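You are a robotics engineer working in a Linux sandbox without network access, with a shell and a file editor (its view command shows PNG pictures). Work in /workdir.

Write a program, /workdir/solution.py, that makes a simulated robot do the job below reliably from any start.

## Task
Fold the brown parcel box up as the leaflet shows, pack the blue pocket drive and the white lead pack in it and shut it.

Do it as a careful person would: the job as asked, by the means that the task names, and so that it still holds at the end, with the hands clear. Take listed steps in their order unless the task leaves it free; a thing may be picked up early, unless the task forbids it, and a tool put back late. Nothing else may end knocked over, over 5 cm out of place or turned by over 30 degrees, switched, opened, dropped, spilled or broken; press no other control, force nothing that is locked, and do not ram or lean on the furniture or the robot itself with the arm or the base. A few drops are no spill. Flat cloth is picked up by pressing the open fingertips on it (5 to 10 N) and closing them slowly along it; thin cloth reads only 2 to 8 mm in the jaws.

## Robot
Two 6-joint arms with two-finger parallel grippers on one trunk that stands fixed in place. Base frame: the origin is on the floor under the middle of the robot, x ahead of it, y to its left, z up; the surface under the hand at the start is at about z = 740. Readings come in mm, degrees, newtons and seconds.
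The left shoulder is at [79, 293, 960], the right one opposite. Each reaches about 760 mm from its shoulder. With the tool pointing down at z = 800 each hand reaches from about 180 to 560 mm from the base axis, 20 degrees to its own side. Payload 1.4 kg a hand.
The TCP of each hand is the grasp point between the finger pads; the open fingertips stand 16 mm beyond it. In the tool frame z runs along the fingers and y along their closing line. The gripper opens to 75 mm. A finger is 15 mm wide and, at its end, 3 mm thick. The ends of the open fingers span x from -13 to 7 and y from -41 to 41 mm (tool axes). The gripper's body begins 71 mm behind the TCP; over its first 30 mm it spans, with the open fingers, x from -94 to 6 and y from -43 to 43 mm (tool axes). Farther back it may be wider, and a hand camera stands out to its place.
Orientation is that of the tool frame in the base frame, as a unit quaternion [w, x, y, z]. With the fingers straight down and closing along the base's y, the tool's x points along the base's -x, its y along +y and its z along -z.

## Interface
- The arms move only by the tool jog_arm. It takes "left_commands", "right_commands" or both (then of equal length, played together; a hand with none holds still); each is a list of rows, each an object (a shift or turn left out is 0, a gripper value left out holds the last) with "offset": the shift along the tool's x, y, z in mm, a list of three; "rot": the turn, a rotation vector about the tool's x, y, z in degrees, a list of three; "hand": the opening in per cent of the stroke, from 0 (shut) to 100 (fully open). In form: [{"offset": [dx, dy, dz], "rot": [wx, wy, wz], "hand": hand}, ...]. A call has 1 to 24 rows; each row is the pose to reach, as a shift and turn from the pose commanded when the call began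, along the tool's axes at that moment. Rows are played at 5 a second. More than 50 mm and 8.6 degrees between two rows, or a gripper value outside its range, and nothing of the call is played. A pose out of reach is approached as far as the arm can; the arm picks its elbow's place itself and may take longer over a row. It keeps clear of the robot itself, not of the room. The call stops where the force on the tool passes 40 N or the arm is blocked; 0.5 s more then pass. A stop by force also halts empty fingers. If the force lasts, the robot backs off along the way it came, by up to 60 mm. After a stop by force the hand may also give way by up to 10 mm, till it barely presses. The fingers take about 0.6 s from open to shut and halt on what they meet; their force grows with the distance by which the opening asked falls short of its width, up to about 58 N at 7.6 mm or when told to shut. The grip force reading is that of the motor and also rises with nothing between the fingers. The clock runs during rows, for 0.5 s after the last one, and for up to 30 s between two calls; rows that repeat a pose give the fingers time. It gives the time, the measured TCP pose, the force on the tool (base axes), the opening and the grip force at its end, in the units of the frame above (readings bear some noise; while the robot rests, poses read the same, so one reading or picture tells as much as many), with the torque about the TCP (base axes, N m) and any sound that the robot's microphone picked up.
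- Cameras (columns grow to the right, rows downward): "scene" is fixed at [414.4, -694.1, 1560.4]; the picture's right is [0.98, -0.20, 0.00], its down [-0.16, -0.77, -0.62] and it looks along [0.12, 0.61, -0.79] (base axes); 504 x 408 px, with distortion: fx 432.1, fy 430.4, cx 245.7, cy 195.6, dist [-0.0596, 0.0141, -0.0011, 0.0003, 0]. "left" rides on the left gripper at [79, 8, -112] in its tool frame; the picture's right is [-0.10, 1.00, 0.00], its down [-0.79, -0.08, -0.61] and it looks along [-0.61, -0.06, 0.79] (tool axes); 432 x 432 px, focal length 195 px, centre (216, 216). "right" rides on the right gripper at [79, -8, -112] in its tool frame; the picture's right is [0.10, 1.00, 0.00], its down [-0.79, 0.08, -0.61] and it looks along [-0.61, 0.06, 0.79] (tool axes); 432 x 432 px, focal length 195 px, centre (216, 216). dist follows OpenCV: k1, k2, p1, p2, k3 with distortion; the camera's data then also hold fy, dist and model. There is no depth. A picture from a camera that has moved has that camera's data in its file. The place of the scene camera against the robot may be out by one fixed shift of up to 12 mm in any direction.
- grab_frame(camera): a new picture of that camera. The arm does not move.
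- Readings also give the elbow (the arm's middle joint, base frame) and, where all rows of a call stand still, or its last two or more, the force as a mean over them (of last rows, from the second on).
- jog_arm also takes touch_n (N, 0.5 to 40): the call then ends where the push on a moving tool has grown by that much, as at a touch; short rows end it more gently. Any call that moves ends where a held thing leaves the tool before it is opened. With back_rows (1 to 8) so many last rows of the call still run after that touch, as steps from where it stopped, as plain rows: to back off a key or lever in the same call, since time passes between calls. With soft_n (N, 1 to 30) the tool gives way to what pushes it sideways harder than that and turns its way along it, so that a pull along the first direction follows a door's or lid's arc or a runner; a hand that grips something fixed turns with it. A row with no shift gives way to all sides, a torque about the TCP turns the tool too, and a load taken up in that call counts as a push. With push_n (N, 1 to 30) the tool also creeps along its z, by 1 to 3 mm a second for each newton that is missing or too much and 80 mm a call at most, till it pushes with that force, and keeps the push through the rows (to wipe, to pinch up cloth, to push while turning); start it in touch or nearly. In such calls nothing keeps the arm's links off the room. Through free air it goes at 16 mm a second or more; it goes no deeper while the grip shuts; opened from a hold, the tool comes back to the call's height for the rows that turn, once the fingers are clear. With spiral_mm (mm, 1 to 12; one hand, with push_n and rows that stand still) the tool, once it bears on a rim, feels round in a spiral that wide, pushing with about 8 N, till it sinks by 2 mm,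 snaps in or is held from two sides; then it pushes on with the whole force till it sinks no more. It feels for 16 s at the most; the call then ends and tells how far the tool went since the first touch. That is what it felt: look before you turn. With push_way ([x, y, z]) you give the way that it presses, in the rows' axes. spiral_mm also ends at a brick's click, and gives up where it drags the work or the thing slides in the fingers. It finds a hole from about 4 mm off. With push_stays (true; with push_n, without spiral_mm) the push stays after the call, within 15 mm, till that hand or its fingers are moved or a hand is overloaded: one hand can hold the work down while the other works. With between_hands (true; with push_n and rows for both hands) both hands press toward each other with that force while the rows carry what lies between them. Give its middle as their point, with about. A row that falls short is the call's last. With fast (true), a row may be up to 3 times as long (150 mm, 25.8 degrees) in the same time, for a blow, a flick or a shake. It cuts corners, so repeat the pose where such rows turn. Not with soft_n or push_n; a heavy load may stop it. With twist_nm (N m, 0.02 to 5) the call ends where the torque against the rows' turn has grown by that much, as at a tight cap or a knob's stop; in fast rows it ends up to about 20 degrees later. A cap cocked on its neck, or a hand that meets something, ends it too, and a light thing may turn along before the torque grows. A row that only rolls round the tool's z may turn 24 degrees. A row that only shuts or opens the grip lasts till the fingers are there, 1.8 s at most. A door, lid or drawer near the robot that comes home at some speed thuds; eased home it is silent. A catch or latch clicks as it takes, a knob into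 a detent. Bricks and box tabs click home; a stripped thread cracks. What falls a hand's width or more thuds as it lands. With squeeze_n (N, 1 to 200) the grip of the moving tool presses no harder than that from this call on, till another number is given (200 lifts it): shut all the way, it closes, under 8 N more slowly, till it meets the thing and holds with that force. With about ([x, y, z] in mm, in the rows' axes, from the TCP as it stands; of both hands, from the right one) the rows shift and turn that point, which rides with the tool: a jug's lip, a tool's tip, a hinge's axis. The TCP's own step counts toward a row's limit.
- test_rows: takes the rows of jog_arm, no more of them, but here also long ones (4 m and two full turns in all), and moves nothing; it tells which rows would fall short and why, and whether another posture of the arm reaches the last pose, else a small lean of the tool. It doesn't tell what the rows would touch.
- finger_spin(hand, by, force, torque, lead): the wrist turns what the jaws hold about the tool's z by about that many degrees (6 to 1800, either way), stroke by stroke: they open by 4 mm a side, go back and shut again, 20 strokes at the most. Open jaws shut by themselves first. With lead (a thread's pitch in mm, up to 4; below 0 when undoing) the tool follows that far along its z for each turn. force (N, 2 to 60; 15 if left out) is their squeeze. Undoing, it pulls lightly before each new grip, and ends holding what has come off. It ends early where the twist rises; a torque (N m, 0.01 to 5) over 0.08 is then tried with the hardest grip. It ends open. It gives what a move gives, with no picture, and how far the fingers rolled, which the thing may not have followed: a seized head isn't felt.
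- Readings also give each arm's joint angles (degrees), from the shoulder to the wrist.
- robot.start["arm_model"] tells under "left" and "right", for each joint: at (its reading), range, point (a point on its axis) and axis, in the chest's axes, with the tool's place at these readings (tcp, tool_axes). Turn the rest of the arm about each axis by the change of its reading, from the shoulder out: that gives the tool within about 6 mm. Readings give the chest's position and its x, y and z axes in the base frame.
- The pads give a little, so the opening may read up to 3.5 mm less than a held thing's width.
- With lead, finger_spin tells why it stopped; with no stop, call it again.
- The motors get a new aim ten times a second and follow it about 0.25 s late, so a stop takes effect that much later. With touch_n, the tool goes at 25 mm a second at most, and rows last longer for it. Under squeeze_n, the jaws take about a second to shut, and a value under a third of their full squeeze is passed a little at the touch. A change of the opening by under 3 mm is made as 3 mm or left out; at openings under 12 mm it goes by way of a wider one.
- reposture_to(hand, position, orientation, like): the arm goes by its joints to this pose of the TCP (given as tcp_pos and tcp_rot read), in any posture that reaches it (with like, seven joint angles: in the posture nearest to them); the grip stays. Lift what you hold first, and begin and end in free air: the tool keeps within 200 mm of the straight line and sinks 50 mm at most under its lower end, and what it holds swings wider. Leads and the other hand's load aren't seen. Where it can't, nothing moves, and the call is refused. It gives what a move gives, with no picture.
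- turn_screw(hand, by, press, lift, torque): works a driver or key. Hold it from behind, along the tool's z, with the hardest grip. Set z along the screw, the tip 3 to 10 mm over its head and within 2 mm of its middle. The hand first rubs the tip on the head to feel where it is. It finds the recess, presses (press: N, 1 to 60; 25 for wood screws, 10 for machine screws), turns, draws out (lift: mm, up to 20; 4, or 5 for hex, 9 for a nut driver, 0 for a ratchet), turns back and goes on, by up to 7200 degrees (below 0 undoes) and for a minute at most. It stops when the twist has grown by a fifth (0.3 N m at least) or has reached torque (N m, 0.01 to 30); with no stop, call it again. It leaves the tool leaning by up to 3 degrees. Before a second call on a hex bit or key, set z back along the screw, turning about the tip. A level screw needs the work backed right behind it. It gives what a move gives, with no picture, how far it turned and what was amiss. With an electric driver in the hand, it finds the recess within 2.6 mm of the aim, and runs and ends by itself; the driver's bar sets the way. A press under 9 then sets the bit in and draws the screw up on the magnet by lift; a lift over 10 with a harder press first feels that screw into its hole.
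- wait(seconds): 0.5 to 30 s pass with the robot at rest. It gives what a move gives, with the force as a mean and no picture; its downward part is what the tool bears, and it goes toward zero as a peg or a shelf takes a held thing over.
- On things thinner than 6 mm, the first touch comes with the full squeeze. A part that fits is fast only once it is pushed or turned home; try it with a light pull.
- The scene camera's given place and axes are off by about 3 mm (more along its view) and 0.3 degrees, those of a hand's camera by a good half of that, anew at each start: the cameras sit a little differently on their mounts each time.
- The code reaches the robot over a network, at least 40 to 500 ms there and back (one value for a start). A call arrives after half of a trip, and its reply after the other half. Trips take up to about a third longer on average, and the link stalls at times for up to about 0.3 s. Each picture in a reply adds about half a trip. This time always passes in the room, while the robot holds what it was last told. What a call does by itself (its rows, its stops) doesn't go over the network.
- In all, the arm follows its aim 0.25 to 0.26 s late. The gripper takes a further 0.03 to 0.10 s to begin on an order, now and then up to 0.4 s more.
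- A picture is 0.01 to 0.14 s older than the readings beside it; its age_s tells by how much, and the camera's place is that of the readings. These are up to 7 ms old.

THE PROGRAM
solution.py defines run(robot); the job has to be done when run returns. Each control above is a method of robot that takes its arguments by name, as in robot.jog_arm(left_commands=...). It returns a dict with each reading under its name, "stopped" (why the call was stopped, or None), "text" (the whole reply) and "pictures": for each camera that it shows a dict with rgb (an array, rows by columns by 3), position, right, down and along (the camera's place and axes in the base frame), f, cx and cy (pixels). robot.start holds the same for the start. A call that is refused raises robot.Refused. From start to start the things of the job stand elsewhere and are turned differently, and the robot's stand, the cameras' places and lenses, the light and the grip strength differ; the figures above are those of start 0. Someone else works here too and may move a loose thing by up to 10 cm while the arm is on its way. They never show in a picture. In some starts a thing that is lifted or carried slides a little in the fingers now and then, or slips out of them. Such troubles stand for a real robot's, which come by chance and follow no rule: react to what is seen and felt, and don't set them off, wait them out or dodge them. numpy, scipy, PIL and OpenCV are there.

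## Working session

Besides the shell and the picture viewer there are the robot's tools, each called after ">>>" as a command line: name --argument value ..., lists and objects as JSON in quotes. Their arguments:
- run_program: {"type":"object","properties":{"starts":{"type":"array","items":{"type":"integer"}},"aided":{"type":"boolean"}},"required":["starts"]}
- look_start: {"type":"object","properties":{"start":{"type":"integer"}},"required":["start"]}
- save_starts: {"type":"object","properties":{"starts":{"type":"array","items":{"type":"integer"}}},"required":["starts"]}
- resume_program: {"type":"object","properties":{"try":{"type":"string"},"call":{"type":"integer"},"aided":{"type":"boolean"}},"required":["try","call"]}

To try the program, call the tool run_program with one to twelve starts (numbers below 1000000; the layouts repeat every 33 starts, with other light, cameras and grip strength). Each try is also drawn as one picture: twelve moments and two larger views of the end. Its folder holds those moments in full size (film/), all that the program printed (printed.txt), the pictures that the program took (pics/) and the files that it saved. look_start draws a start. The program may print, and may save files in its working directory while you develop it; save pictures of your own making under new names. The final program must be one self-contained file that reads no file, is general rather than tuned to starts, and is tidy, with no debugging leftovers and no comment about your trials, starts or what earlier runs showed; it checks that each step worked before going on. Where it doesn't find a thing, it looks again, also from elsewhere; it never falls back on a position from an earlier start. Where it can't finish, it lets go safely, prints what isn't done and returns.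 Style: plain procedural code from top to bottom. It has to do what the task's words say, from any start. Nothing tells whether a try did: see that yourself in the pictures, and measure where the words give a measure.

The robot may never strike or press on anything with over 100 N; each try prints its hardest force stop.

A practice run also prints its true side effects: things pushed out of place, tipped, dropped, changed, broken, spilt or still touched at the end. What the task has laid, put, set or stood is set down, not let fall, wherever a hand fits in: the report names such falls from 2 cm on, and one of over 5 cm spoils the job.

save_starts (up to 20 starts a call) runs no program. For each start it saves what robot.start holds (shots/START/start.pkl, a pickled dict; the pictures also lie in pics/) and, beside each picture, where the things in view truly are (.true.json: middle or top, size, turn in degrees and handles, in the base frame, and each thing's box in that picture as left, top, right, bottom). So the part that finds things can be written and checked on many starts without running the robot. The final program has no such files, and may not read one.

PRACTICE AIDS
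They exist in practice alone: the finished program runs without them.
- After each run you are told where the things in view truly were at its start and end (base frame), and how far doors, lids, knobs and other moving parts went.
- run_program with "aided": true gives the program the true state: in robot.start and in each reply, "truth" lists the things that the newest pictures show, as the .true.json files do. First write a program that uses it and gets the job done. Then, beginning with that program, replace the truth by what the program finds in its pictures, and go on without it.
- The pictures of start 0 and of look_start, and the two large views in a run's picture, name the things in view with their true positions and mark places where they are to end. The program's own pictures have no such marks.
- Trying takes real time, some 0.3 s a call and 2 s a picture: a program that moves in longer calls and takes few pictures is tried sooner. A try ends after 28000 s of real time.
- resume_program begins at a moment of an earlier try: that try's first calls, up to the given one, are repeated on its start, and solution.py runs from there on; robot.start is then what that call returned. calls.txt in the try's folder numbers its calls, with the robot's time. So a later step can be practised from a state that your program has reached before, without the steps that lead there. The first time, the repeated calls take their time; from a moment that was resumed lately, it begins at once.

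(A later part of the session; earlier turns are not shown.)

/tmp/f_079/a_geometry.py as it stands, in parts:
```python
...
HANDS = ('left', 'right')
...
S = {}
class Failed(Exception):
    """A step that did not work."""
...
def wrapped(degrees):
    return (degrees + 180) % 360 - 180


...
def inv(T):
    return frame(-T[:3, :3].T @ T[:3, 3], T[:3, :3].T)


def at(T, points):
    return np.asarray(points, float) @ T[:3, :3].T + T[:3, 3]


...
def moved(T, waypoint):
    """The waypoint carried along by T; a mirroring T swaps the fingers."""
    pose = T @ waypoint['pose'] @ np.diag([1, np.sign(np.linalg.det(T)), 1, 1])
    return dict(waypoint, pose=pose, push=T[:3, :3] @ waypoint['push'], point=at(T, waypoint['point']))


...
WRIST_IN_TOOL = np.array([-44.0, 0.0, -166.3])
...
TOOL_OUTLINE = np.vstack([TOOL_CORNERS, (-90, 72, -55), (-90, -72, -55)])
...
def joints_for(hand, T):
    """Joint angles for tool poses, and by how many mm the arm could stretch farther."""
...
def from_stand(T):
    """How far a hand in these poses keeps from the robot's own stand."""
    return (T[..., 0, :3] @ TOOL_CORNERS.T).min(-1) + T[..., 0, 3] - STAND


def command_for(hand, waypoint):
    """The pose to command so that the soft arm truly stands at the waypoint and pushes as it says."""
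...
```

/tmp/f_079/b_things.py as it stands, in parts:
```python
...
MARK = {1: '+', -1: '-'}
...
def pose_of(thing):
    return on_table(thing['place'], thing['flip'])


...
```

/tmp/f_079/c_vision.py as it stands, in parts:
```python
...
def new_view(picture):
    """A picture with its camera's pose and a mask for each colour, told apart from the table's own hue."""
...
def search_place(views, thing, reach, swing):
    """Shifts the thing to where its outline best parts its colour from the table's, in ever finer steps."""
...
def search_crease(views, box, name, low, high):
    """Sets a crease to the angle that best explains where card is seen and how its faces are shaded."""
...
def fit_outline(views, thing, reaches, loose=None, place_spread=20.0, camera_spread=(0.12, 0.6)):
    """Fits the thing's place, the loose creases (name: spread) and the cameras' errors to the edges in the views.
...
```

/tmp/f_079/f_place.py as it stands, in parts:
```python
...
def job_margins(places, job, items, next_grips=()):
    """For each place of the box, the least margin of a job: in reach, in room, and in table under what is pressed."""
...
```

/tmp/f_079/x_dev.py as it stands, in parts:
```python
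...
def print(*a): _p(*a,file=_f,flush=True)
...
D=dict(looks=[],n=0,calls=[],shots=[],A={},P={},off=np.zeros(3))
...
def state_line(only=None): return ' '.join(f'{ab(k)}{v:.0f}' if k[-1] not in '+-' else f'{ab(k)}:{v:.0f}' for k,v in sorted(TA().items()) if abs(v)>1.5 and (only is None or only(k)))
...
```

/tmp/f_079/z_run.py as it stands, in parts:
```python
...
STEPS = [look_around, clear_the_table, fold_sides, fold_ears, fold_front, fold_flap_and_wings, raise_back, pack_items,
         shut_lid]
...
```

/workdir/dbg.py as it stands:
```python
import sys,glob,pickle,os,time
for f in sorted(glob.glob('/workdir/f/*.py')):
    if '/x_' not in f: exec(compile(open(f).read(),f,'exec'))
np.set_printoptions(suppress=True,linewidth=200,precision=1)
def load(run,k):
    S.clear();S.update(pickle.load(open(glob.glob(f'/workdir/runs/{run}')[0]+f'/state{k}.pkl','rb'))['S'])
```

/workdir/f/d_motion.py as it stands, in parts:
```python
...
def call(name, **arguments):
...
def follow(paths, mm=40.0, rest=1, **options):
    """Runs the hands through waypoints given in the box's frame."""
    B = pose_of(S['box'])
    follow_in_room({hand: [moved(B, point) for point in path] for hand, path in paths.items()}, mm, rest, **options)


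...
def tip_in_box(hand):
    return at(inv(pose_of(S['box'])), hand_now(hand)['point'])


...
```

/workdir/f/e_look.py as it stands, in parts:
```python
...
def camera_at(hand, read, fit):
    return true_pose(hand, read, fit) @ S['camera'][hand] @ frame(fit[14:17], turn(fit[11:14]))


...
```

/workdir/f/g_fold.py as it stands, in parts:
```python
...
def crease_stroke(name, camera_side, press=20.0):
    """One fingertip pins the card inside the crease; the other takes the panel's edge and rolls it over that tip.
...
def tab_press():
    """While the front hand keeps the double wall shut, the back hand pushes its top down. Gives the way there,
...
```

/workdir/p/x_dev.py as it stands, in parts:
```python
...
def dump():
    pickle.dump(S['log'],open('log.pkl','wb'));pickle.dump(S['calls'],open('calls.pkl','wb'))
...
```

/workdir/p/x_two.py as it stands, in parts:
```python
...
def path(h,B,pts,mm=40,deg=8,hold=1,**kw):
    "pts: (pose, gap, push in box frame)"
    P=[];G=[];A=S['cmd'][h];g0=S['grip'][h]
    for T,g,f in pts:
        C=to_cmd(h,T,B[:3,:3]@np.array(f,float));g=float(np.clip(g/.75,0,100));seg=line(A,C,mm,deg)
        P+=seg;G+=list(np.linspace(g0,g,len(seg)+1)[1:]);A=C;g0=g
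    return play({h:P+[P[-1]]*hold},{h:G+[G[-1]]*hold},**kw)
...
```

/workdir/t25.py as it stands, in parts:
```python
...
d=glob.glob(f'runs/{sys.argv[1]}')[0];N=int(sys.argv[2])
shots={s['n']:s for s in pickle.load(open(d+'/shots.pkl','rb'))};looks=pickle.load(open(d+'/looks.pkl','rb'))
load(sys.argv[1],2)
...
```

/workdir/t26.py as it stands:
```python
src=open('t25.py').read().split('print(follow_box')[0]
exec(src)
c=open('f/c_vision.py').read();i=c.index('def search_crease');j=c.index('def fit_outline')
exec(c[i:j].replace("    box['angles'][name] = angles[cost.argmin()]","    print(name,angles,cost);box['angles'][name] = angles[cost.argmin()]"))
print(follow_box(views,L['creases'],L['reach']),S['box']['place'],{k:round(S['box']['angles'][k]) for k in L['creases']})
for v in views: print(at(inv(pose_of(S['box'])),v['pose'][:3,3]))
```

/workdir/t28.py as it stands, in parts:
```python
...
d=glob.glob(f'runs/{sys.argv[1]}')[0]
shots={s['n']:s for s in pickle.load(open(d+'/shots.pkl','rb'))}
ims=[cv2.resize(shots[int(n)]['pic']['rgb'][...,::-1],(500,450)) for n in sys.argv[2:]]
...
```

```bash
cd /workdir; cat > t31.py <<'E'
exec(open('dbg.py').read())
load('080_start63',2)
S['box']['place']=np.array([360.5,59.5,162]);S['box']['angles'].update({'side-':83,'side+':0})
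B=pose_of(S['box'])
for hand in HANDS:
  for side in MARK:
    job={hand:sum(crease_stroke('side+',side),[])}
    print(hand,side,job_margins(S['box']['place'][None],job,S['items']))
    if hand=='left':
      for w in crease_stroke('side+',side)[0][:5]:
        w=moved(B,w);T=command_for(hand,w);q=joints_for(hand,T)[0]
        print('  ',T[:3,3],q,from_stand(T).round(),from_stand(w['pose']).round(),at(T,TOOL_OUTLINE)[:,0],at(T,WRIST_IN_TOOL))
print(S['fit']['left'])
E
python3 t31.py; grep -h "meet the robot" runs/0[5678]*/out.txt | cut -c1-200 | sed 's/!! [0-9]* //' | sort | uniq -c | sort -rn | head -30
```

```text
left 1 [8.8]
   [250.8  81.8 814.5] [ -41.7    9.9  134.9   30.9   -1.9 -108.5] 20.0 27.0 [200.9 239.7 322.2 181.9 310.2 215.8 347.8] [255.1 126.4 980.6]
   [250.1  81.4 774.4] [ -41.8   17.4  138.    20.4   -1.9 -108.7] 19.0 27.0 [200.3 239.1 321.6 181.3 309.6 215.1 347.1] [254.5 126.  940.5]
   [250.1  81.4 776.4] [ -41.8   17.   137.9   20.9   -1.9 -108.6] 19.0 27.0 [200.3 239.2 321.7 181.3 309.7 215.2 347.2] [254.5 126.  942.5]
   [249.9  81.3 763.4] [ -41.9   19.7  138.6   17.5   -1.9 -108.7] 19.0 27.0 [200.1 238.9 321.4 181.1 309.4 214.9 346.9] [254.3 125.9 929.5]
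   [249.8  81.3 758.4] [ -41.9   20.8  138.8   16.2   -1.9 -108.7] 19.0 27.0 [200.  238.9 321.4 181.  309.4 214.9 346.9] [254.2 125.8 924.5]
left -1 [7.3]
   [257.9  83.5 816.6] [-56.3  17.3 124.7  33.9  -2.6  56.9] 11.0 22.0 [290.3 255.6 173.1 317.3 189.  284.2 152.3] [227.6  48.9 982.3]
   [257.2  83.  776.5] [-56.4  23.7 127.5  24.7  -2.6  56.8] 10.0 22.0 [289.7 254.9 172.4 316.7 188.4 283.6 151.6] [227.   48.3 942.3]
   [257.2  83.  778.5] [-56.4  23.3 127.4  25.1  -2.6  56.8] 10.0 22.0 [289.7 255.  172.5 316.7 188.4 283.6 151.6] [227.   48.3 944.3]
   [257.   82.8 765.5] [-56.5  25.7 128.   22.2  -2.6  56.7] 10.0 22.0 [289.5 254.7 172.2 316.5 188.2 283.4 151.4] [226.8  48.1 931.3]
   [256.9  82.7 760.5] [-56.5  26.6 128.2  21.1  -2.6  56.7] 10.0 22.0 [289.4 254.6 172.2 316.4 188.1 283.3 151.3] [226.7  48.  926.3]
right 1 [-10.2]
right -1 [-53.4]
[ 1.3  0.8 -0.2  1.3  1.9 -3.9  6.1  2.4 -2.2  0.2 -1.4 -0.   0.1  0.   1.1 -0.5  1.5]
      6   ['act:1252', 'fold_alone:1259'] ["left hand out of reach, approached as far as the arm can: row 2 (row 2: the arm would meet the robot's body; short by 15.0 mm and 0.0 degrees)"]
      2   ['act:1252', 'fold_alone:1259'] ["left hand out of reach, approached as far as the arm can: row 2 (row 2: the arm would meet the robot's body; short by 17.0 mm and 0.0 degrees)"]
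      2   ['act:1252', 'fold_alone:1259'] ["left hand out of reach, approached as far as the arm can: row 2 (row 2: the arm would meet the robot's body; short by 14.0 mm and 0.0 degrees)"]
      1   ['travel:606', 'view_from:695'] ["right hand out of reach, approached as far as the arm can: row 10 (row 10: the arm would meet the robot's body; short by 12.0 mm and 1.0 degrees)"]
      1   ['travel:606', 'view_from:695'] ["right hand out of reach, approached as far as the arm can: row 1 (row 1: the arm would meet the robot's body; short by 19.0 mm and 1.0 degrees)"]
      1   ['travel:606', 'go_to:610'] ["right hand out of reach, approached as far as the arm can: row 6 (row 6: the arm would meet the robot's body; short by 5.0 mm and 1.0 degrees)"]
      1   ['travel:606', 'go_to:610'] ["right hand out of reach, approached as far as the arm can: row 1 (row 1: the arm would meet the robot's body; short by 5.0 mm and 1.0 degrees)"]
      1   ['lock:1482', 'fold_front:1491'] ["right hand out of reach, approached as far as the arm can: row 5 (row 5: the arm would meet the robot's body; short by 9.0 mm and 2.0 degrees)", 'heard: cli
      1   ['lock:1482', 'fold_front:1491'] ["right hand out of reach, approached as far as the arm can: row 5 (row 5: the arm would meet the robot's body; short by 20.0 mm and 4.0 degrees)"]
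      1   ['lock:1482', 'fold_front:1491'] ["right hand out of reach, approached as far as the arm can: row 5 (row 5: the arm would meet the robot's body; short by 11.0 mm and 3.0 degrees)", 'heard: cl
      1   ['act:1252', 'fold_alone:1259'] ["left hand out of reach, approached as far as the arm can: row 3 (row 3: the arm would meet the robot's body; short by 24.0 mm and 0.0 degrees)"]
      1   ['act:1252', 'fold_alone:1259'] ["left hand out of reach, approached as far as the arm can: row 2 (row 2: the arm would meet the robot's body; short by 18.0 mm and 0.0 degrees)"]
      1   ['act:1252', 'fold_alone:1259'] ["left hand out of reach, approached as far as the arm can: row 2 (row 2: the arm would meet the robot's body; short by 16.0 mm and 0.0 degrees)"]
      1   ['act:1252', 'fold_alone:1259'] ["left hand out of reach, approached as far as the arm can: row 2 (row 2: the arm would meet the robot's body; short by 13.0 mm and 0.0 degrees)"]
      1   ['act:1216', 'fold_alone:1221'] ["right hand out of reach, approached as far as the arm can: row 3 (row 3: the arm would meet the robot's body; short by 4.0 mm and 1.0 degrees)"]
      1   ['act:1195', 'fold_alone:1202'] ["right hand out of reach, approached as far as the arm can: row 9 (row 9: the arm would meet the robot's body; short by 3.0 mm and 1.0 degrees)"]
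      1   ['act:1164', 'fold_alone:1171'] ["right hand out of reach, approached as far as the arm can: row 8 (row 8: the arm would meet the robot's body; short by 9.0 mm and 2.0 degrees)"]
      1   ['act:1122', 'fold_alone:1127'] ["right hand out of reach, approached as far as the arm can: row 8 (row 8: the arm would meet the robot's body; short by 5.0 mm and 1.0 degrees)"]
      1   ['act:1122', 'fold_alone:1127'] ["right hand out of reach, approached as far as the arm can: row 8 (row 8: the arm would meet the robot's body; short by 10.0 mm and 3.0 degrees)"]
      1   ['act:1122', 'fold_alone:1127'] ["right hand out of reach, approached as far as the arm can: row 2 (row 2: the arm would meet the robot's body; short by 20.0 mm and 0.0 degrees)"]
```

```bash
cd /workdir; grep -h " look " runs/080*/out.txt | grep -o "\b[sw][+-]=[-0-9]*([-0-9]*)" | python3 -c "
import sys,re
for l in sys.stdin:
    e,t=map(int,re.findall(r'-?\d+',l[2:]))
    if abs(e-t)>4: print(l.strip(),end=' ')
"; echo; python3 so2.py 080_start60 2 | head -2 | cut -c1-1300;  python3 t26.py 080_start60 120 | cut -c1-330; python3 t25.py 080_start60 120 >/dev/null
```

```text
s-=84(78) s+=89(80) s-=83(78) s-=84(77) s-=88(77) s-=88(78) 
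## 080_start60
|1@51,t103  |2@51,t103 53[493,-228,173] s-=-1(0); 61[375,-131,176]; 70[374,-130,176] s-=15(16); 79[360,-130,177] s-=35(33); 88[362,-129,177] s-=69(67) fe-=-2(-1) be-=-1(-1); !91 act row 10 (right): 40N 99[357,-129,178] s-=68(66) fe-=-2(-1) be-=-1(-1); !102 act row 12 (right): 40N 110[342,-130,179] s-=69(67) fe-=-2(-1) be-=-1(-1); 120[340,-134,179]E6 s-=88(77) fe-=2(0) be-=1(0); 122[333,-133,179] s+=-1(0); 130[370,-108,180]; 139[368,-107,180] s+=1(2); 150[371,-108,180] s+=17(19); 159[383,-108,179] s+=37(36); 167[364,-111,175]; 176[362,-110,175] s+=68(67) fe+=-2(-1) be+=-1(-1); 186[374,-111,175] s+=78(78) fe+=-1(0) be+=0(0); 194[352,-109,168]; 202[359,-111,167] s+=83(82) fe+=-5(-3) be+=-3(-3);  |3@202,t403 208[361,-111,167] fe+=-4(-3) s+=84(82); 222[361,-113,167] fe+=89(92) s+=84(82); 226[361,-113,167] fe-=-0(0) s-=78(76); 240[360,-112,167] fe-=92(93) s-=79(78); 243[360,-113,167] be+=-2(-2) s+=83(82); 252[403,-97,180]E3; 267[404,-99,179] be+=87(93) s+=84(83); 271[404,-99,179] be-=1(1) s-=78(77); 285[402,-99,179] be-=87(93) s-=79(78);  |4@285,t548 289[402,-99,179] F=1(0); 308[402,-98,179] F=32(31) T=0(1); 312[402,-98,179] F=32(31) T=-0(1); 329[404,-103,179] F=49(51) T=47(27) I=50(68); 338[392,-97,180]; !343 lock row 19 (left): the force on the tool passed its limit 
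{'side-': (np.float64(39.03078471468679), 102), 'front ear-': (-35, 8), 'back ear-': (-35, 8)} [ 342.4 -130.4  179.3] {'front': 0, 'top': 0, 'inner': 0, 'back': 0, 'lid': 0, 'flap': 0, 'side+': 0, 'front ear+': 0, 'back ear+': 0, 'wing+': 0, 'side-': 87, 'front ear-': -2, 'back ear-': -1, 'wing-': 0} {'side+': 0, 'back ear+': 0,
side- [ 39.   42.2  45.3  48.5  51.6  54.8  57.9  61.1  64.2  67.4  70.5  73.7  76.8  80.   83.1  86.3  89.4  92.6  95.7  98.9 102. ] [2974.6 2860.5 2742.  2609.7 2460.3 2291.7 2100.6 1905.8 1710.2 1499.4 1269.3 1036.2  796.7  557.1  356.1  336.7  336.1  432.   540.5  667.8  799.3]
side- [86.3 87.2 88.1 89.  89.9 90.8 91.7 92.6] [226.2 219.7 197.3 214.3 237.2 264.6 298.2 325.7]
front ear- [-35.  -32.9 -30.7 -28.6 -26.4 -24.2 -22.1 -20.  -17.8 -15.7 -13.5 -11.4  -9.2  -7.1  -4.9  -2.8  -0.6   1.5   3.7   5.9   8. ] [137.3 130.  122.7 114.5 105.4 100.4  97.4  93.6  93.9  87.2  78.7  68.2  60.1  53.2  40.4  39.   40.9  46.3  49.3  51.5  60.3]
front ear- [-4.9 -4.  -3.2 -2.3 -1.5 -0.6] [14.1 12.3 13.1 12.8 13.  14. ]
back ear- [-35.  -32.9 -30.7 -28.6 -26.4 -24.2 -22.1 -20.  -17.8 -15.7 -13.5 -11.4  -9.2  -7.1  -4.9  -2.8  -0.6   1.5   3.7   5.9   8. ] [1162.2 1127.9 1070.5 1020.6  969.1  911.9  839.9  772.4  708.5  629.4  553.9  457.3  382.8  290.4  224.3  167.   124.8  136.3  168.8  210.3  254.6]
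back ear- [-2.8 -1.9 -1.  -0.2  0.7  1.5] [127.6 110.9  94.7  81.7  88.4  94.4]
True [ 339.6 -134.3  179.1] {'side-': 88, 'front ear-': 2, 'back ear-': 1}
[-95.1 189.1 198.1]
[-11.  191.5 195.7]
```

View /workdir/v/a.png

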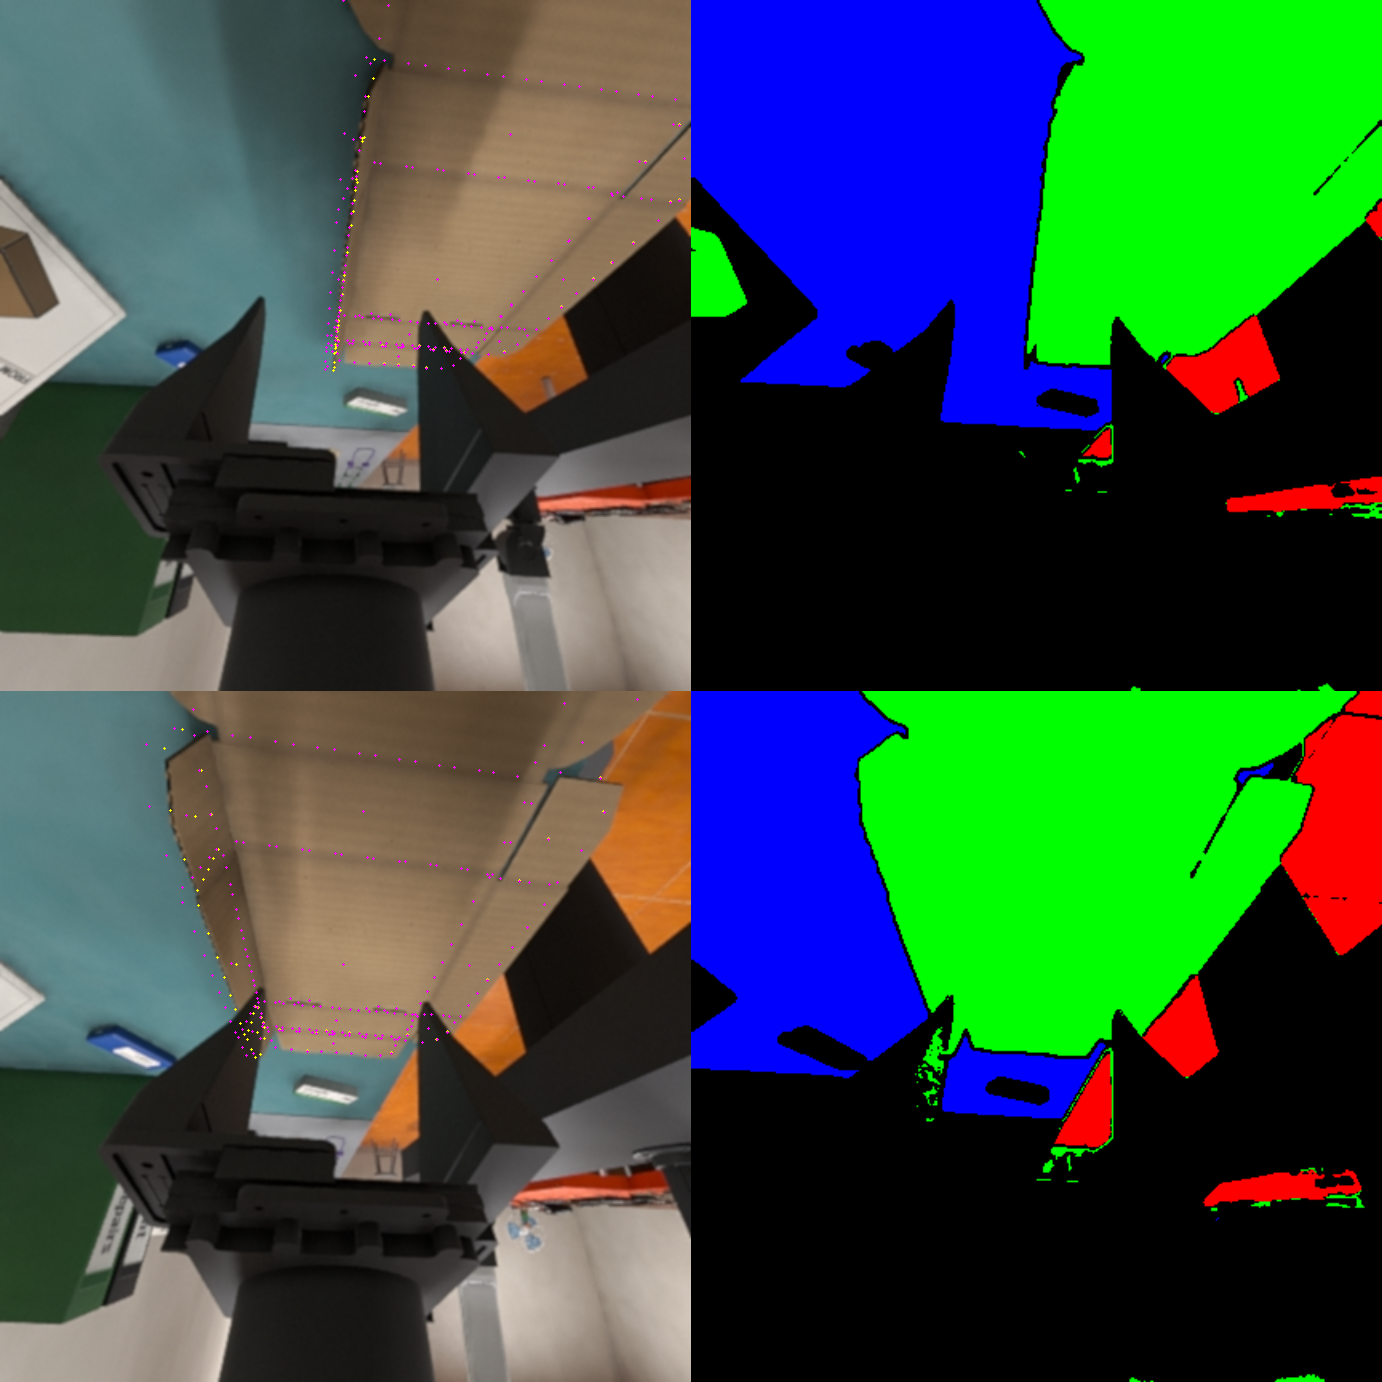

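```bash
cd /workdir; cat > f/x_e7.py <<'E'
def pics(tag,cams=('scene','left','right')):
    ims=[cv2.resize(call('grab_frame',camera=c)['pictures'][c]['rgb'][...,::-1],(600,560)) for c in cams]
    cv2.imwrite(f'e_{tag}.png',np.hstack(ims))
def say(tag):
    B=pose_of(S['box']);r=S['reply']
    print(tag,*[f"{h[0]} {tip_in_box(h)} F{B[:3,:3].T@r[h+'_contact_force']} g{r[h+'_finger_gap']:.0f}" for h in HANDS],state_line(lambda k:k in('front','top','inner')),D['P']['brown parcel box'],S['clicks'])
def exp():
    front,back=S['front hand'],S['back hand'];S['jaws'].update({front:7.5,back:0})
    way,press,away=tab_press();say('start')
    if S['reply']['time_s']>650:
        pics('a0')
        for k,w in enumerate(away[2:]):
            follow({back:[w]},25);say(f'away{k}');pics(f'a{k+1}')
    else:
        pics('b0')
        for f in (1.0,1.15,1.3):
            p={h:[dict(w,push=w['push']*f) for w in path] for h,path in press.items()}
            follow({h:path[:9] for h,path in p.items()});say(f'press{f}');pics(f'b{f}',('left','right'))
            follow({h:path[9:] for h,path in p.items()});say('rel')
            if S['clicks']: break
    raise Failed('done')
STEPS[4]=exp
E
python3 mk.py res=080_start22:4:332,080_start60:4:323 extra=e7
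```

```text
resume 080_start22 call 332 t 668.2 ['332 668.2 s jog_arm\n']
resume 080_start60 call 323 t 630.0 ['323 630.0 s jog_arm\n']
```

```bash
cd /workdir; cat > t32.py <<'E'
# t32.py VARIANT RUNGLOB [filter]: replay the logged looks with a variant of follow_box; errors against truth
exec(open('dbg.py').read())
V=sys.argv[1]
def moved_by(box,creases):
    names=list(box['panels']);m=set(creases)
    for n in names:
        if box['panels'][n][0] in m: m.add(n)
    return [names.index(n) for n in m]
if V!='0':
  def follow_box(views,creases,reach):
    box = dict(S['box'], angles=dict(S['box']['angles']))
    wide=[n for n,(a,b) in creases.items() if b-a>15]
    still=~np.isin(box['owner'],moved_by(box,wide))
    known=dict(box,**{k:box[k][still] for k in('owner','points','normals')}) if still.mean()>.7 else dict(box)
    search_place(views, known, reach, reach / 3)
    if V=='2': known=dict(box,place=known['place'])
    fit_outline(views, known, (5,), {name: 8.0 if name in creases else 2.0 for name in box['angles']})
    box['place']=known['place']
    for name, (low, high) in creases.items():
        search_crease(views, box, name, low, high)
    match = fit_outline(views, box, (4, 3), {name: 3.0 if name in creases else 1.5 for name in box['angles']})[0]
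    if match > 0.78:
        S['box']['place'] = box['place']
        S['box']['angles'].update({name: box['angles'][name] for name in creases})
    return match > 0.78
def mkview(s):
    v=new_view(s['pic']);S['fit']=s['fit'];S['camera']=s['camera'];c=s['cam']
    if c=='scene': return dict(v,pose=S['camera']['scene'])
    read=v['pose']@inv(S['camera'][c]);return dict(v,hand=c,read=read,pose=camera_at(c,read,S['fit'][c]))
out=[]
for d in sorted(glob.glob(f'runs/{sys.argv[2]}')):
    shots={s['n']:s for s in pickle.load(open(d+'/shots.pkl','rb'))};load(d[5:],2)
    for L in pickle.load(open(d+'/looks.pkl','rb')):
        names=[k for k,(a,b) in L['creases'].items() if b-a>15]
        if not names or names[0][:4] not in('side','wing','flap'): continue
        ns=L['n'] if V=='0' or len(sys.argv)>3 or L['angles'][names[0]]<72 or len(L['n'])!=2 or shots[L['n'][0]]['cam']!=shots[L['n'][1]]['cam'] else L['n'][1:]
        S['box'].update(place=L['place'].copy(),angles=dict(L['angles']),flip=L['flip'])
        ok=follow_box([mkview(shots[n]) for n in ns],L['creases'],L['reach'])
        e=S['box']['place']-L['P']['brown parcel box'][:3]-L['off'];e[2]=wrapped(e[2]);n=names[0]
        out.append((d[5:],ns,n,ok,e,S['box']['angles'][n],L['A'][n]))
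pickle.dump(out,open(f'/tmp/b_{V}{len(sys.argv)}.pkl','wb'))
E
(OMP_NUM_THREADS=1 python3 t32.py 0 '080*' >/tmp/b0.log 2>&1; OMP_NUM_THREADS=1 python3 t32.py 1 '080*' all >/tmp/b1.log 2>&1;  OMP_NUM_THREADS=1 python3 t32.py 2 '080*' all >/tmp/b2.log 2>&1) > /dev/null 2>&1 &
sleep 20; cat /tmp/b0.log
```

```text
(no output)
```

>>> resume_program --try "080_start22" --call 332 --aided true

```text
start 22: the program ran to its end; ended at 678 s after 24 calls; force stops 1, the hardest at 41 N; side effects: carton front is still touched; carton roll is still touched; carton inner is still touched; picture: runs/081_start22/film.png
truly, at the start (base frame, mm): brown parcel box middle [479.0, -118.0, 741.0], turned -150.0 degrees; blue pocket drive middle [664.0, 227.0, 748.0], turned -12.0 degrees; brown parcel box inside top [479.0, -120.0, 743.0], turned -150.0 degrees; white lead pack middle [643.0, 78.0, 750.0], turned -112.0 degrees; brown parcel box inner wall middle [398.0, 22.0, 741.0], turned to 0.0 degrees (shut 90.0, open 0.0); brown parcel box wall top middle [412.0, -2.0, 741.0], turned to -0.0 degrees (shut 90.0, open 0.0); brown parcel box front wall middle [426.0, -26.0, 741.0], turned to -0.0 degrees (shut 90.0, open 0.0); brown parcel box right front ear middle [331.0, -79.0, 741.0], turned to -0.0 degrees (shut 90.0, open 0.0); brown parcel box right lid wing middle [498.0, -350.0, 741.0], turned to 0.0 degrees (shut 90.0, open 0.0); brown parcel box right back ear middle [437.0, -264.0, 741.0], turned to 0.0 degrees (shut 90.0, open 0.0); brown parcel box left front ear middle [519.0, 29.0, 741.0], turned to -0.0 degrees (shut 90.0, open 0.0); brown parcel box right side middle [384.0, -172.0, 741.0], turned to 0.0 degrees (shut 90.0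, open 0.0); brown parcel box left side middle [573.0, -64.0, 741.0], turned to 0.0 degrees (shut 90.0, open 0.0); brown parcel box lid middle [582.0, -298.0, 741.0], turned to 0.0 degrees (shut 90.0, open 0.0); brown parcel box back wall middle [531.0, -210.0, 741.0], turned to -0.0 degrees (shut 90.0, open 0.0)
truly, at the end (base frame, mm): brown parcel box middle [436.0, -120.0, 792.0], turned -162.0 degrees; blue pocket drive middle [664.0, 227.0, 748.0], turned -12.0 degrees; brown parcel box inside top [437.0, -121.0, 793.0], turned -162.0 degrees; white lead pack middle [643.0, 78.0, 750.0], turned -112.0 degrees; brown parcel box front wall middle [413.0, -38.0, 802.0], turned to 89.5 degrees (shut 90.0, open 0.0); brown parcel box inner wall middle [415.0, -44.0, 803.0], turned to 86.0 degrees (shut 90.0, open 0.0); brown parcel box wall top middle [421.0, -35.0, 825.0], turned to 94.6 degrees (shut 90.0, open 0.0); brown parcel box right front ear middle [365.0, -57.0, 821.0], turned to 89.6 degrees (shut 90.0, open 0.0); brown parcel box right side middle [367.0, -138.0, 843.0], turned to 89.7 degrees (shut 90.0, open 0.0); brown parcel box left side middle [518.0, -89.0, 787.0], turned to 89.7 degrees (shut 90.0, open 0.0); brown parcel box right back ear middle [419.0, -201.0, 845.0], turned to 92.1 degrees (shut 90.0, open 0.0); brown parcel box left back ear middle [520.0, -168.0, 808.0], turned to 92.1 degrees (shut 90.0, open 0.0); brown parcel box back wall middle [473.0, -218.0, 807.0], turned to -1.6 degrees (shut 90.0, open 0.0); brown parcel box right lid wing middle [421.0, -343.0, 853.0], turned to 0.4 degrees (shut 90.0, open 0.0); brown parcel box lid middle [508.0, -312.0, 820.0], turned to -0.5 degrees (shut 90.0, open 0.0); brown parcel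 box left lid wing middle [598.0, -286.0, 787.0], turned to 0.7 degrees (shut 90.0, open 0.0)
truly, parts that move: brown parcel box inner wall turns from 90 (shut) to 0 (open) degrees: 0 at the start, 0 to 110.6 on the way, 86 at the end; brown parcel box wall top turns from 90 (shut) to 0 (open) degrees: -0 at the start, -0.1 to 96 on the way, 94.6 at the end; brown parcel box front wall turns from 90 (shut) to 0 (open) degrees: -0 at the start, -0 to 94.5 on the way, 89.5 at the end; brown parcel box right front ear turns from 90 (shut) to 0 (open) degrees: -0 at the start, -2.5 to 172 on the way, 89.6 at the end; brown parcel box right lid wing turns from 90 (shut) to 0 (open) degrees: 0 at the start, 0 to 0.5 on the way, 0.4 at the end; brown parcel box right back ear turns from 90 (shut) to 0 (open) degrees: 0 at the start, -2.5 to 172 on the way, 92.1 at the end; brown parcel box left front ear turns from 90 (shut) to 0 (open) degrees: -0 at the start, -1.2 to 172 on the way, 89.6 at the end; brown parcel box right side turns from 90 (shut) to 0 (open) degrees: 0 at the start, 0 to 136 on the way, 89.7 at the end
```

>>> resume_program --try "080_start60" --call 323 --aided true

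```text
start 60: the program ran to its end; ended at 646 s after 16 calls; force stops 2, the hardest at 40 N; side effects: carton front is still touched; carton inner is still touched; carton roll is still touched; picture: runs/082_start60/film.png
truly, at the start (base frame, mm): brown parcel box middle [493.0, -227.0, 741.0], turned 173.0 degrees; blue pocket drive middle [614.0, 74.0, 748.0], turned -64.0 degrees; brown parcel box inside top [493.0, -229.0, 743.0], turned 173.0 degrees; white lead pack middle [349.0, 182.0, 750.0], turned 155.0 degrees; brown parcel box right side middle [385.0, -214.0, 741.0], turned to 0.0 degrees (shut 90.0, open 0.0); brown parcel box right back ear middle [372.0, -319.0, 741.0], turned to 0.0 degrees (shut 90.0, open 0.0); brown parcel box right front ear middle [398.0, -107.0, 741.0], turned to -0.0 degrees (shut 90.0, open 0.0); brown parcel box back wall middle [480.0, -333.0, 741.0], turned to -0.0 degrees (shut 90.0, open 0.0); brown parcel box front wall middle [506.0, -122.0, 741.0], turned to -0.0 degrees (shut 90.0, open 0.0); brown parcel box right lid wing middle [369.0, -424.0, 741.0], turned to 0.0 degrees (shut 90.0, open 0.0); brown parcel box wall top middle [509.0, -94.0, 741.0], turned to -0.0 degrees (shut 90.0, open 0.0); brown parcel box inner wall middle [513.0, -67.0, 741.0], turned to 0.0 degrees (shut 90.0, open 0.0); brown parcel box lid middle [467.0, -433.0, 741.0], turned to 0.0 degrees (shut 90.0, open 0.0); brown parcel box left side middle [601.0, -241.0, 741.0], turned to 0.0 degrees (shut 90.0, open 0.0); brown parcel box left back ear middle [587.0, -346.0, 741.0], turned to 0.0 degrees (shut 90.0, open 0.0); brown parcel box left front ear middle [614.0, -134.0, 741.0], turned to -0.0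 degrees (shut 90.0, open 0.0)
truly, at the end (base frame, mm): brown parcel box middle [406.0, -98.0, 744.0], turned 179.0 degrees; blue pocket drive middle [614.0, 74.0, 748.0], turned -64.0 degrees; brown parcel box inside top [406.0, -100.0, 745.0], turned 179.0 degrees; white lead pack middle [349.0, 182.0, 750.0], turned 155.0 degrees; brown parcel box front wall middle [407.0, -17.0, 769.0], turned to 89.9 degrees (shut 90.0, open 0.0); brown parcel box inner wall middle [407.0, -23.0, 771.0], turned to 109.1 degrees (shut 90.0, open 0.0); brown parcel box wall top middle [408.0, -21.0, 794.0], turned to 71.1 degrees (shut 90.0, open 0.0); brown parcel box right front ear middle [352.0, -19.0, 770.0], turned to 89.6 degrees (shut 90.0, open 0.0); brown parcel box right side middle [322.0, -97.0, 769.0], turned to 88.4 degrees (shut 90.0, open 0.0); brown parcel box left side middle [491.0, -100.0, 768.0], turned to 88.4 degrees (shut 90.0, open 0.0); brown parcel box right back ear middle [348.0, -175.0, 769.0], turned to 92.5 degrees (shut 90.0, open 0.0); brown parcel box left back ear middle [462.0, -176.0, 768.0], turned to 92.5 degrees (shut 90.0, open 0.0); brown parcel box back wall middle [405.0, -205.0, 743.0], turned to -0.1 degrees (shut 90.0, open 0.0); brown parcel box lid middle [403.0, -306.0, 743.0], turned to 0.1 degrees (shut 90.0, open 0.0); brown parcel box right lid wing middle [305.0, -307.0, 743.0], turned to 0.2 degrees (shut 90.0, open 0.0); brown parcel box left lid wing middle [501.0, -310.0, 742.0], turned to 0.2 degrees (shut 90.0, open 0.0)
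truly, parts that move: brown parcel box right side turns from 90 (shut) to 0 (open) degrees: 0 at the start, 0 to 134.8 on the way, 88.4 at the end; brown parcel box right back ear turns from 90 (shut) to 0 (open) degrees: 0 at the start, -3.4 to 171.5 on the way, 92.5 at the end; brown parcel box right front ear turns from 90 (shut) to 0 (open) degrees: -0 at the start, -3.1 to 170.8 on the way, 89.6 at the end; brown parcel box back wall turns from 90 (shut) to 0 (open) degrees: -0 at the start, -0.9 to 0.4 on the way, -0.1 at the end; brown parcel box front wall turns from 90 (shut) to 0 (open) degrees: -0 at the start, -0 to 94.2 on the way, 89.9 at the end; brown parcel box right lid wing turns from 90 (shut) to 0 (open) degrees: 0 at the start, 0 to 0.2 on the way, 0.2 at the end; brown parcel box wall top turns from 90 (shut) to 0 (open) degrees: -0 at the start, -0.1 to 93.8 on the way, 71.1 at the end; brown parcel box inner wall turns from 90 (shut) to 0 (open) degrees: 0 at the start, 0 to 120.7 on the way, 109.1 at the end
```

```bash
cd /workdir; cat runs/081_start22/out.txt runs/082_start60/out.txt | cut -c1-220; python3 - <<'E'
import cv2,numpy as np
ims=[cv2.imread(f'runs/081_start22/e_a{k}.png') for k in (0,2,4,5)]
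cv2.imwrite('v/a.png',np.vstack([np.hstack([im[:,1200:] for im in ims[:2]]+[ims[2][:,:600]]),np.hstack([im[:,1200:] for im in ims[2:]]+[ims[3][:,600:1200]])]))
E
cat /tmp/b?.log; ls /tmp/b_*
```

```text
== 4 exp call 333 t 669.3 be+:92 be-:92 F90 fe+:90 fe-:90 I87 s+:90 s-:90 T94
start l [ -9.9 -76.5   8.5] F[-3.6  1.4 -0.2] g9 r [ 66.  -75.6  53.4] F[ 1.   0.4 -2.3] g0 F90 I87 T94 [ 428.  -44. -179.    4.    1.] 0
away0 l [ -9.9 -76.8   8.6] F[-2.5  0.8  0.2] g9 r [ 65.8 -81.9  62.3] F[ 0.9  0.6 -3.5] g16 F90 I87 T94 [ 428.  -43. -178.    4.    1.] 0
away1 l [ -9.9 -76.8   8.7] F[-2.6 -0.1 -0.5] g9 r [ 65.8 -81.9  62.5] F[ 1.4  1.5 -2.7] g16 F90 I87 T94 [ 428.  -43. -178.    4.    1.] 0
away2 l [ -8.3 -76.4   9.3] F[-3.2 -0.   0.9] g9 r [ 65.8 -81.2  67.1] F[ 3.6  1.3 -2.4] g16 F90 I87 T94 [ 426.  -44. -178.    6.    3.] 0
away3 l [ -2.9 -56.   16.3] F[3.9 2.5 6.5] g10 r [ 64.7 -49.4  87.8] F[-1.7 -6.9 -8.8] g16 F90 I86 T94 [ 424.  -70. -174.   19.   11.] 0
away4 l [  4.1 -10.   33.2] F[ 2.8 18.9 15.1] g12 r [ 62.7  10.9 120. ] F[ -2.9 -20.4 -17.1] g16 F90 I86 T94 [ 436. -120. -162.   52.   21.] 0
FAILED done B-2 be+:92 be-:92 F90 fe+:90 fe-:90 I86 s+:90 s-:90 T94
real 27
== 4 exp call 324 t 631.1 be+:92 be-:92 F90 fe+:90 fe-:90 I113 s+:88 s-:88 T66
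start l [ -8.8 -78.8  10.5] F[ 4.1 -3.3 -2.5] g9 r [ 65.8 -79.4  57.3] F[-0.4 -0.8 -0.6] g0 F90 I113 T66 [404. -97. 179.   5.   0.] 0
press1.0 l [-13.5 -77.8   2. ] F[ 1.  -0.2 21.4] g9 r [ 66.5 -73.5  42.3] F[-2.  -2.7 22.2] g0 F90 I113 T67 [ 408. -100.  179.    2.    0.] 0
rel l [-12.9 -79.1   9.8] F[ 8.2 -5.5 -3.2] g9 r [ 62.9 -82.2  56.2] F[ 0.  -1.8 -0.6] g0 F90 I113 T67 [407. -97. 179.   4.   0.] 0
press1.15 l [-13.3 -79.5   0.2] F[ 0.2  0.1 25.2] g9 r [ 66.  -73.7  40.1] F[-1.5 -2.5 27.3] g0 F90 I112 T68 [ 409. -100.  179.    2.    1.] 0
rel l [-12.5 -78.4   9.7] F[-3.9  3.4 -1.8] g9 r [ 63.1 -82.2  56.2] F[-0.9 -0.3  0.4] g0 F90 I112 T68 [407. -98. 179.   4.   1.] 0
press1.3 l [-11.6 -79.5  -1.7] F[ 1.6 -0.4 28.8] g9 r [ 67.  -73.1  39.2] F[-0.2 -3.  29.8] g0 F90 I110 T70 [ 408. -100.  179.    2.    0.] 0
rel l [-11.5 -77.7   9. ] F[-2.7  1.6 -3.1] g9 r [ 63.2 -80.8  55.7] F[ 0.9 -1.  -0.5] g0 F90 I109 T71 [406. -98. 179.   4.   1.] 0
FAILED done be+:92 be-:92 F90 fe+:90 fe-:90 I109 s+:88 s-:88 T71
real 52
/tmp/b_03.pkl
/tmp/b_14.pkl
/tmp/b_24.pkl
```

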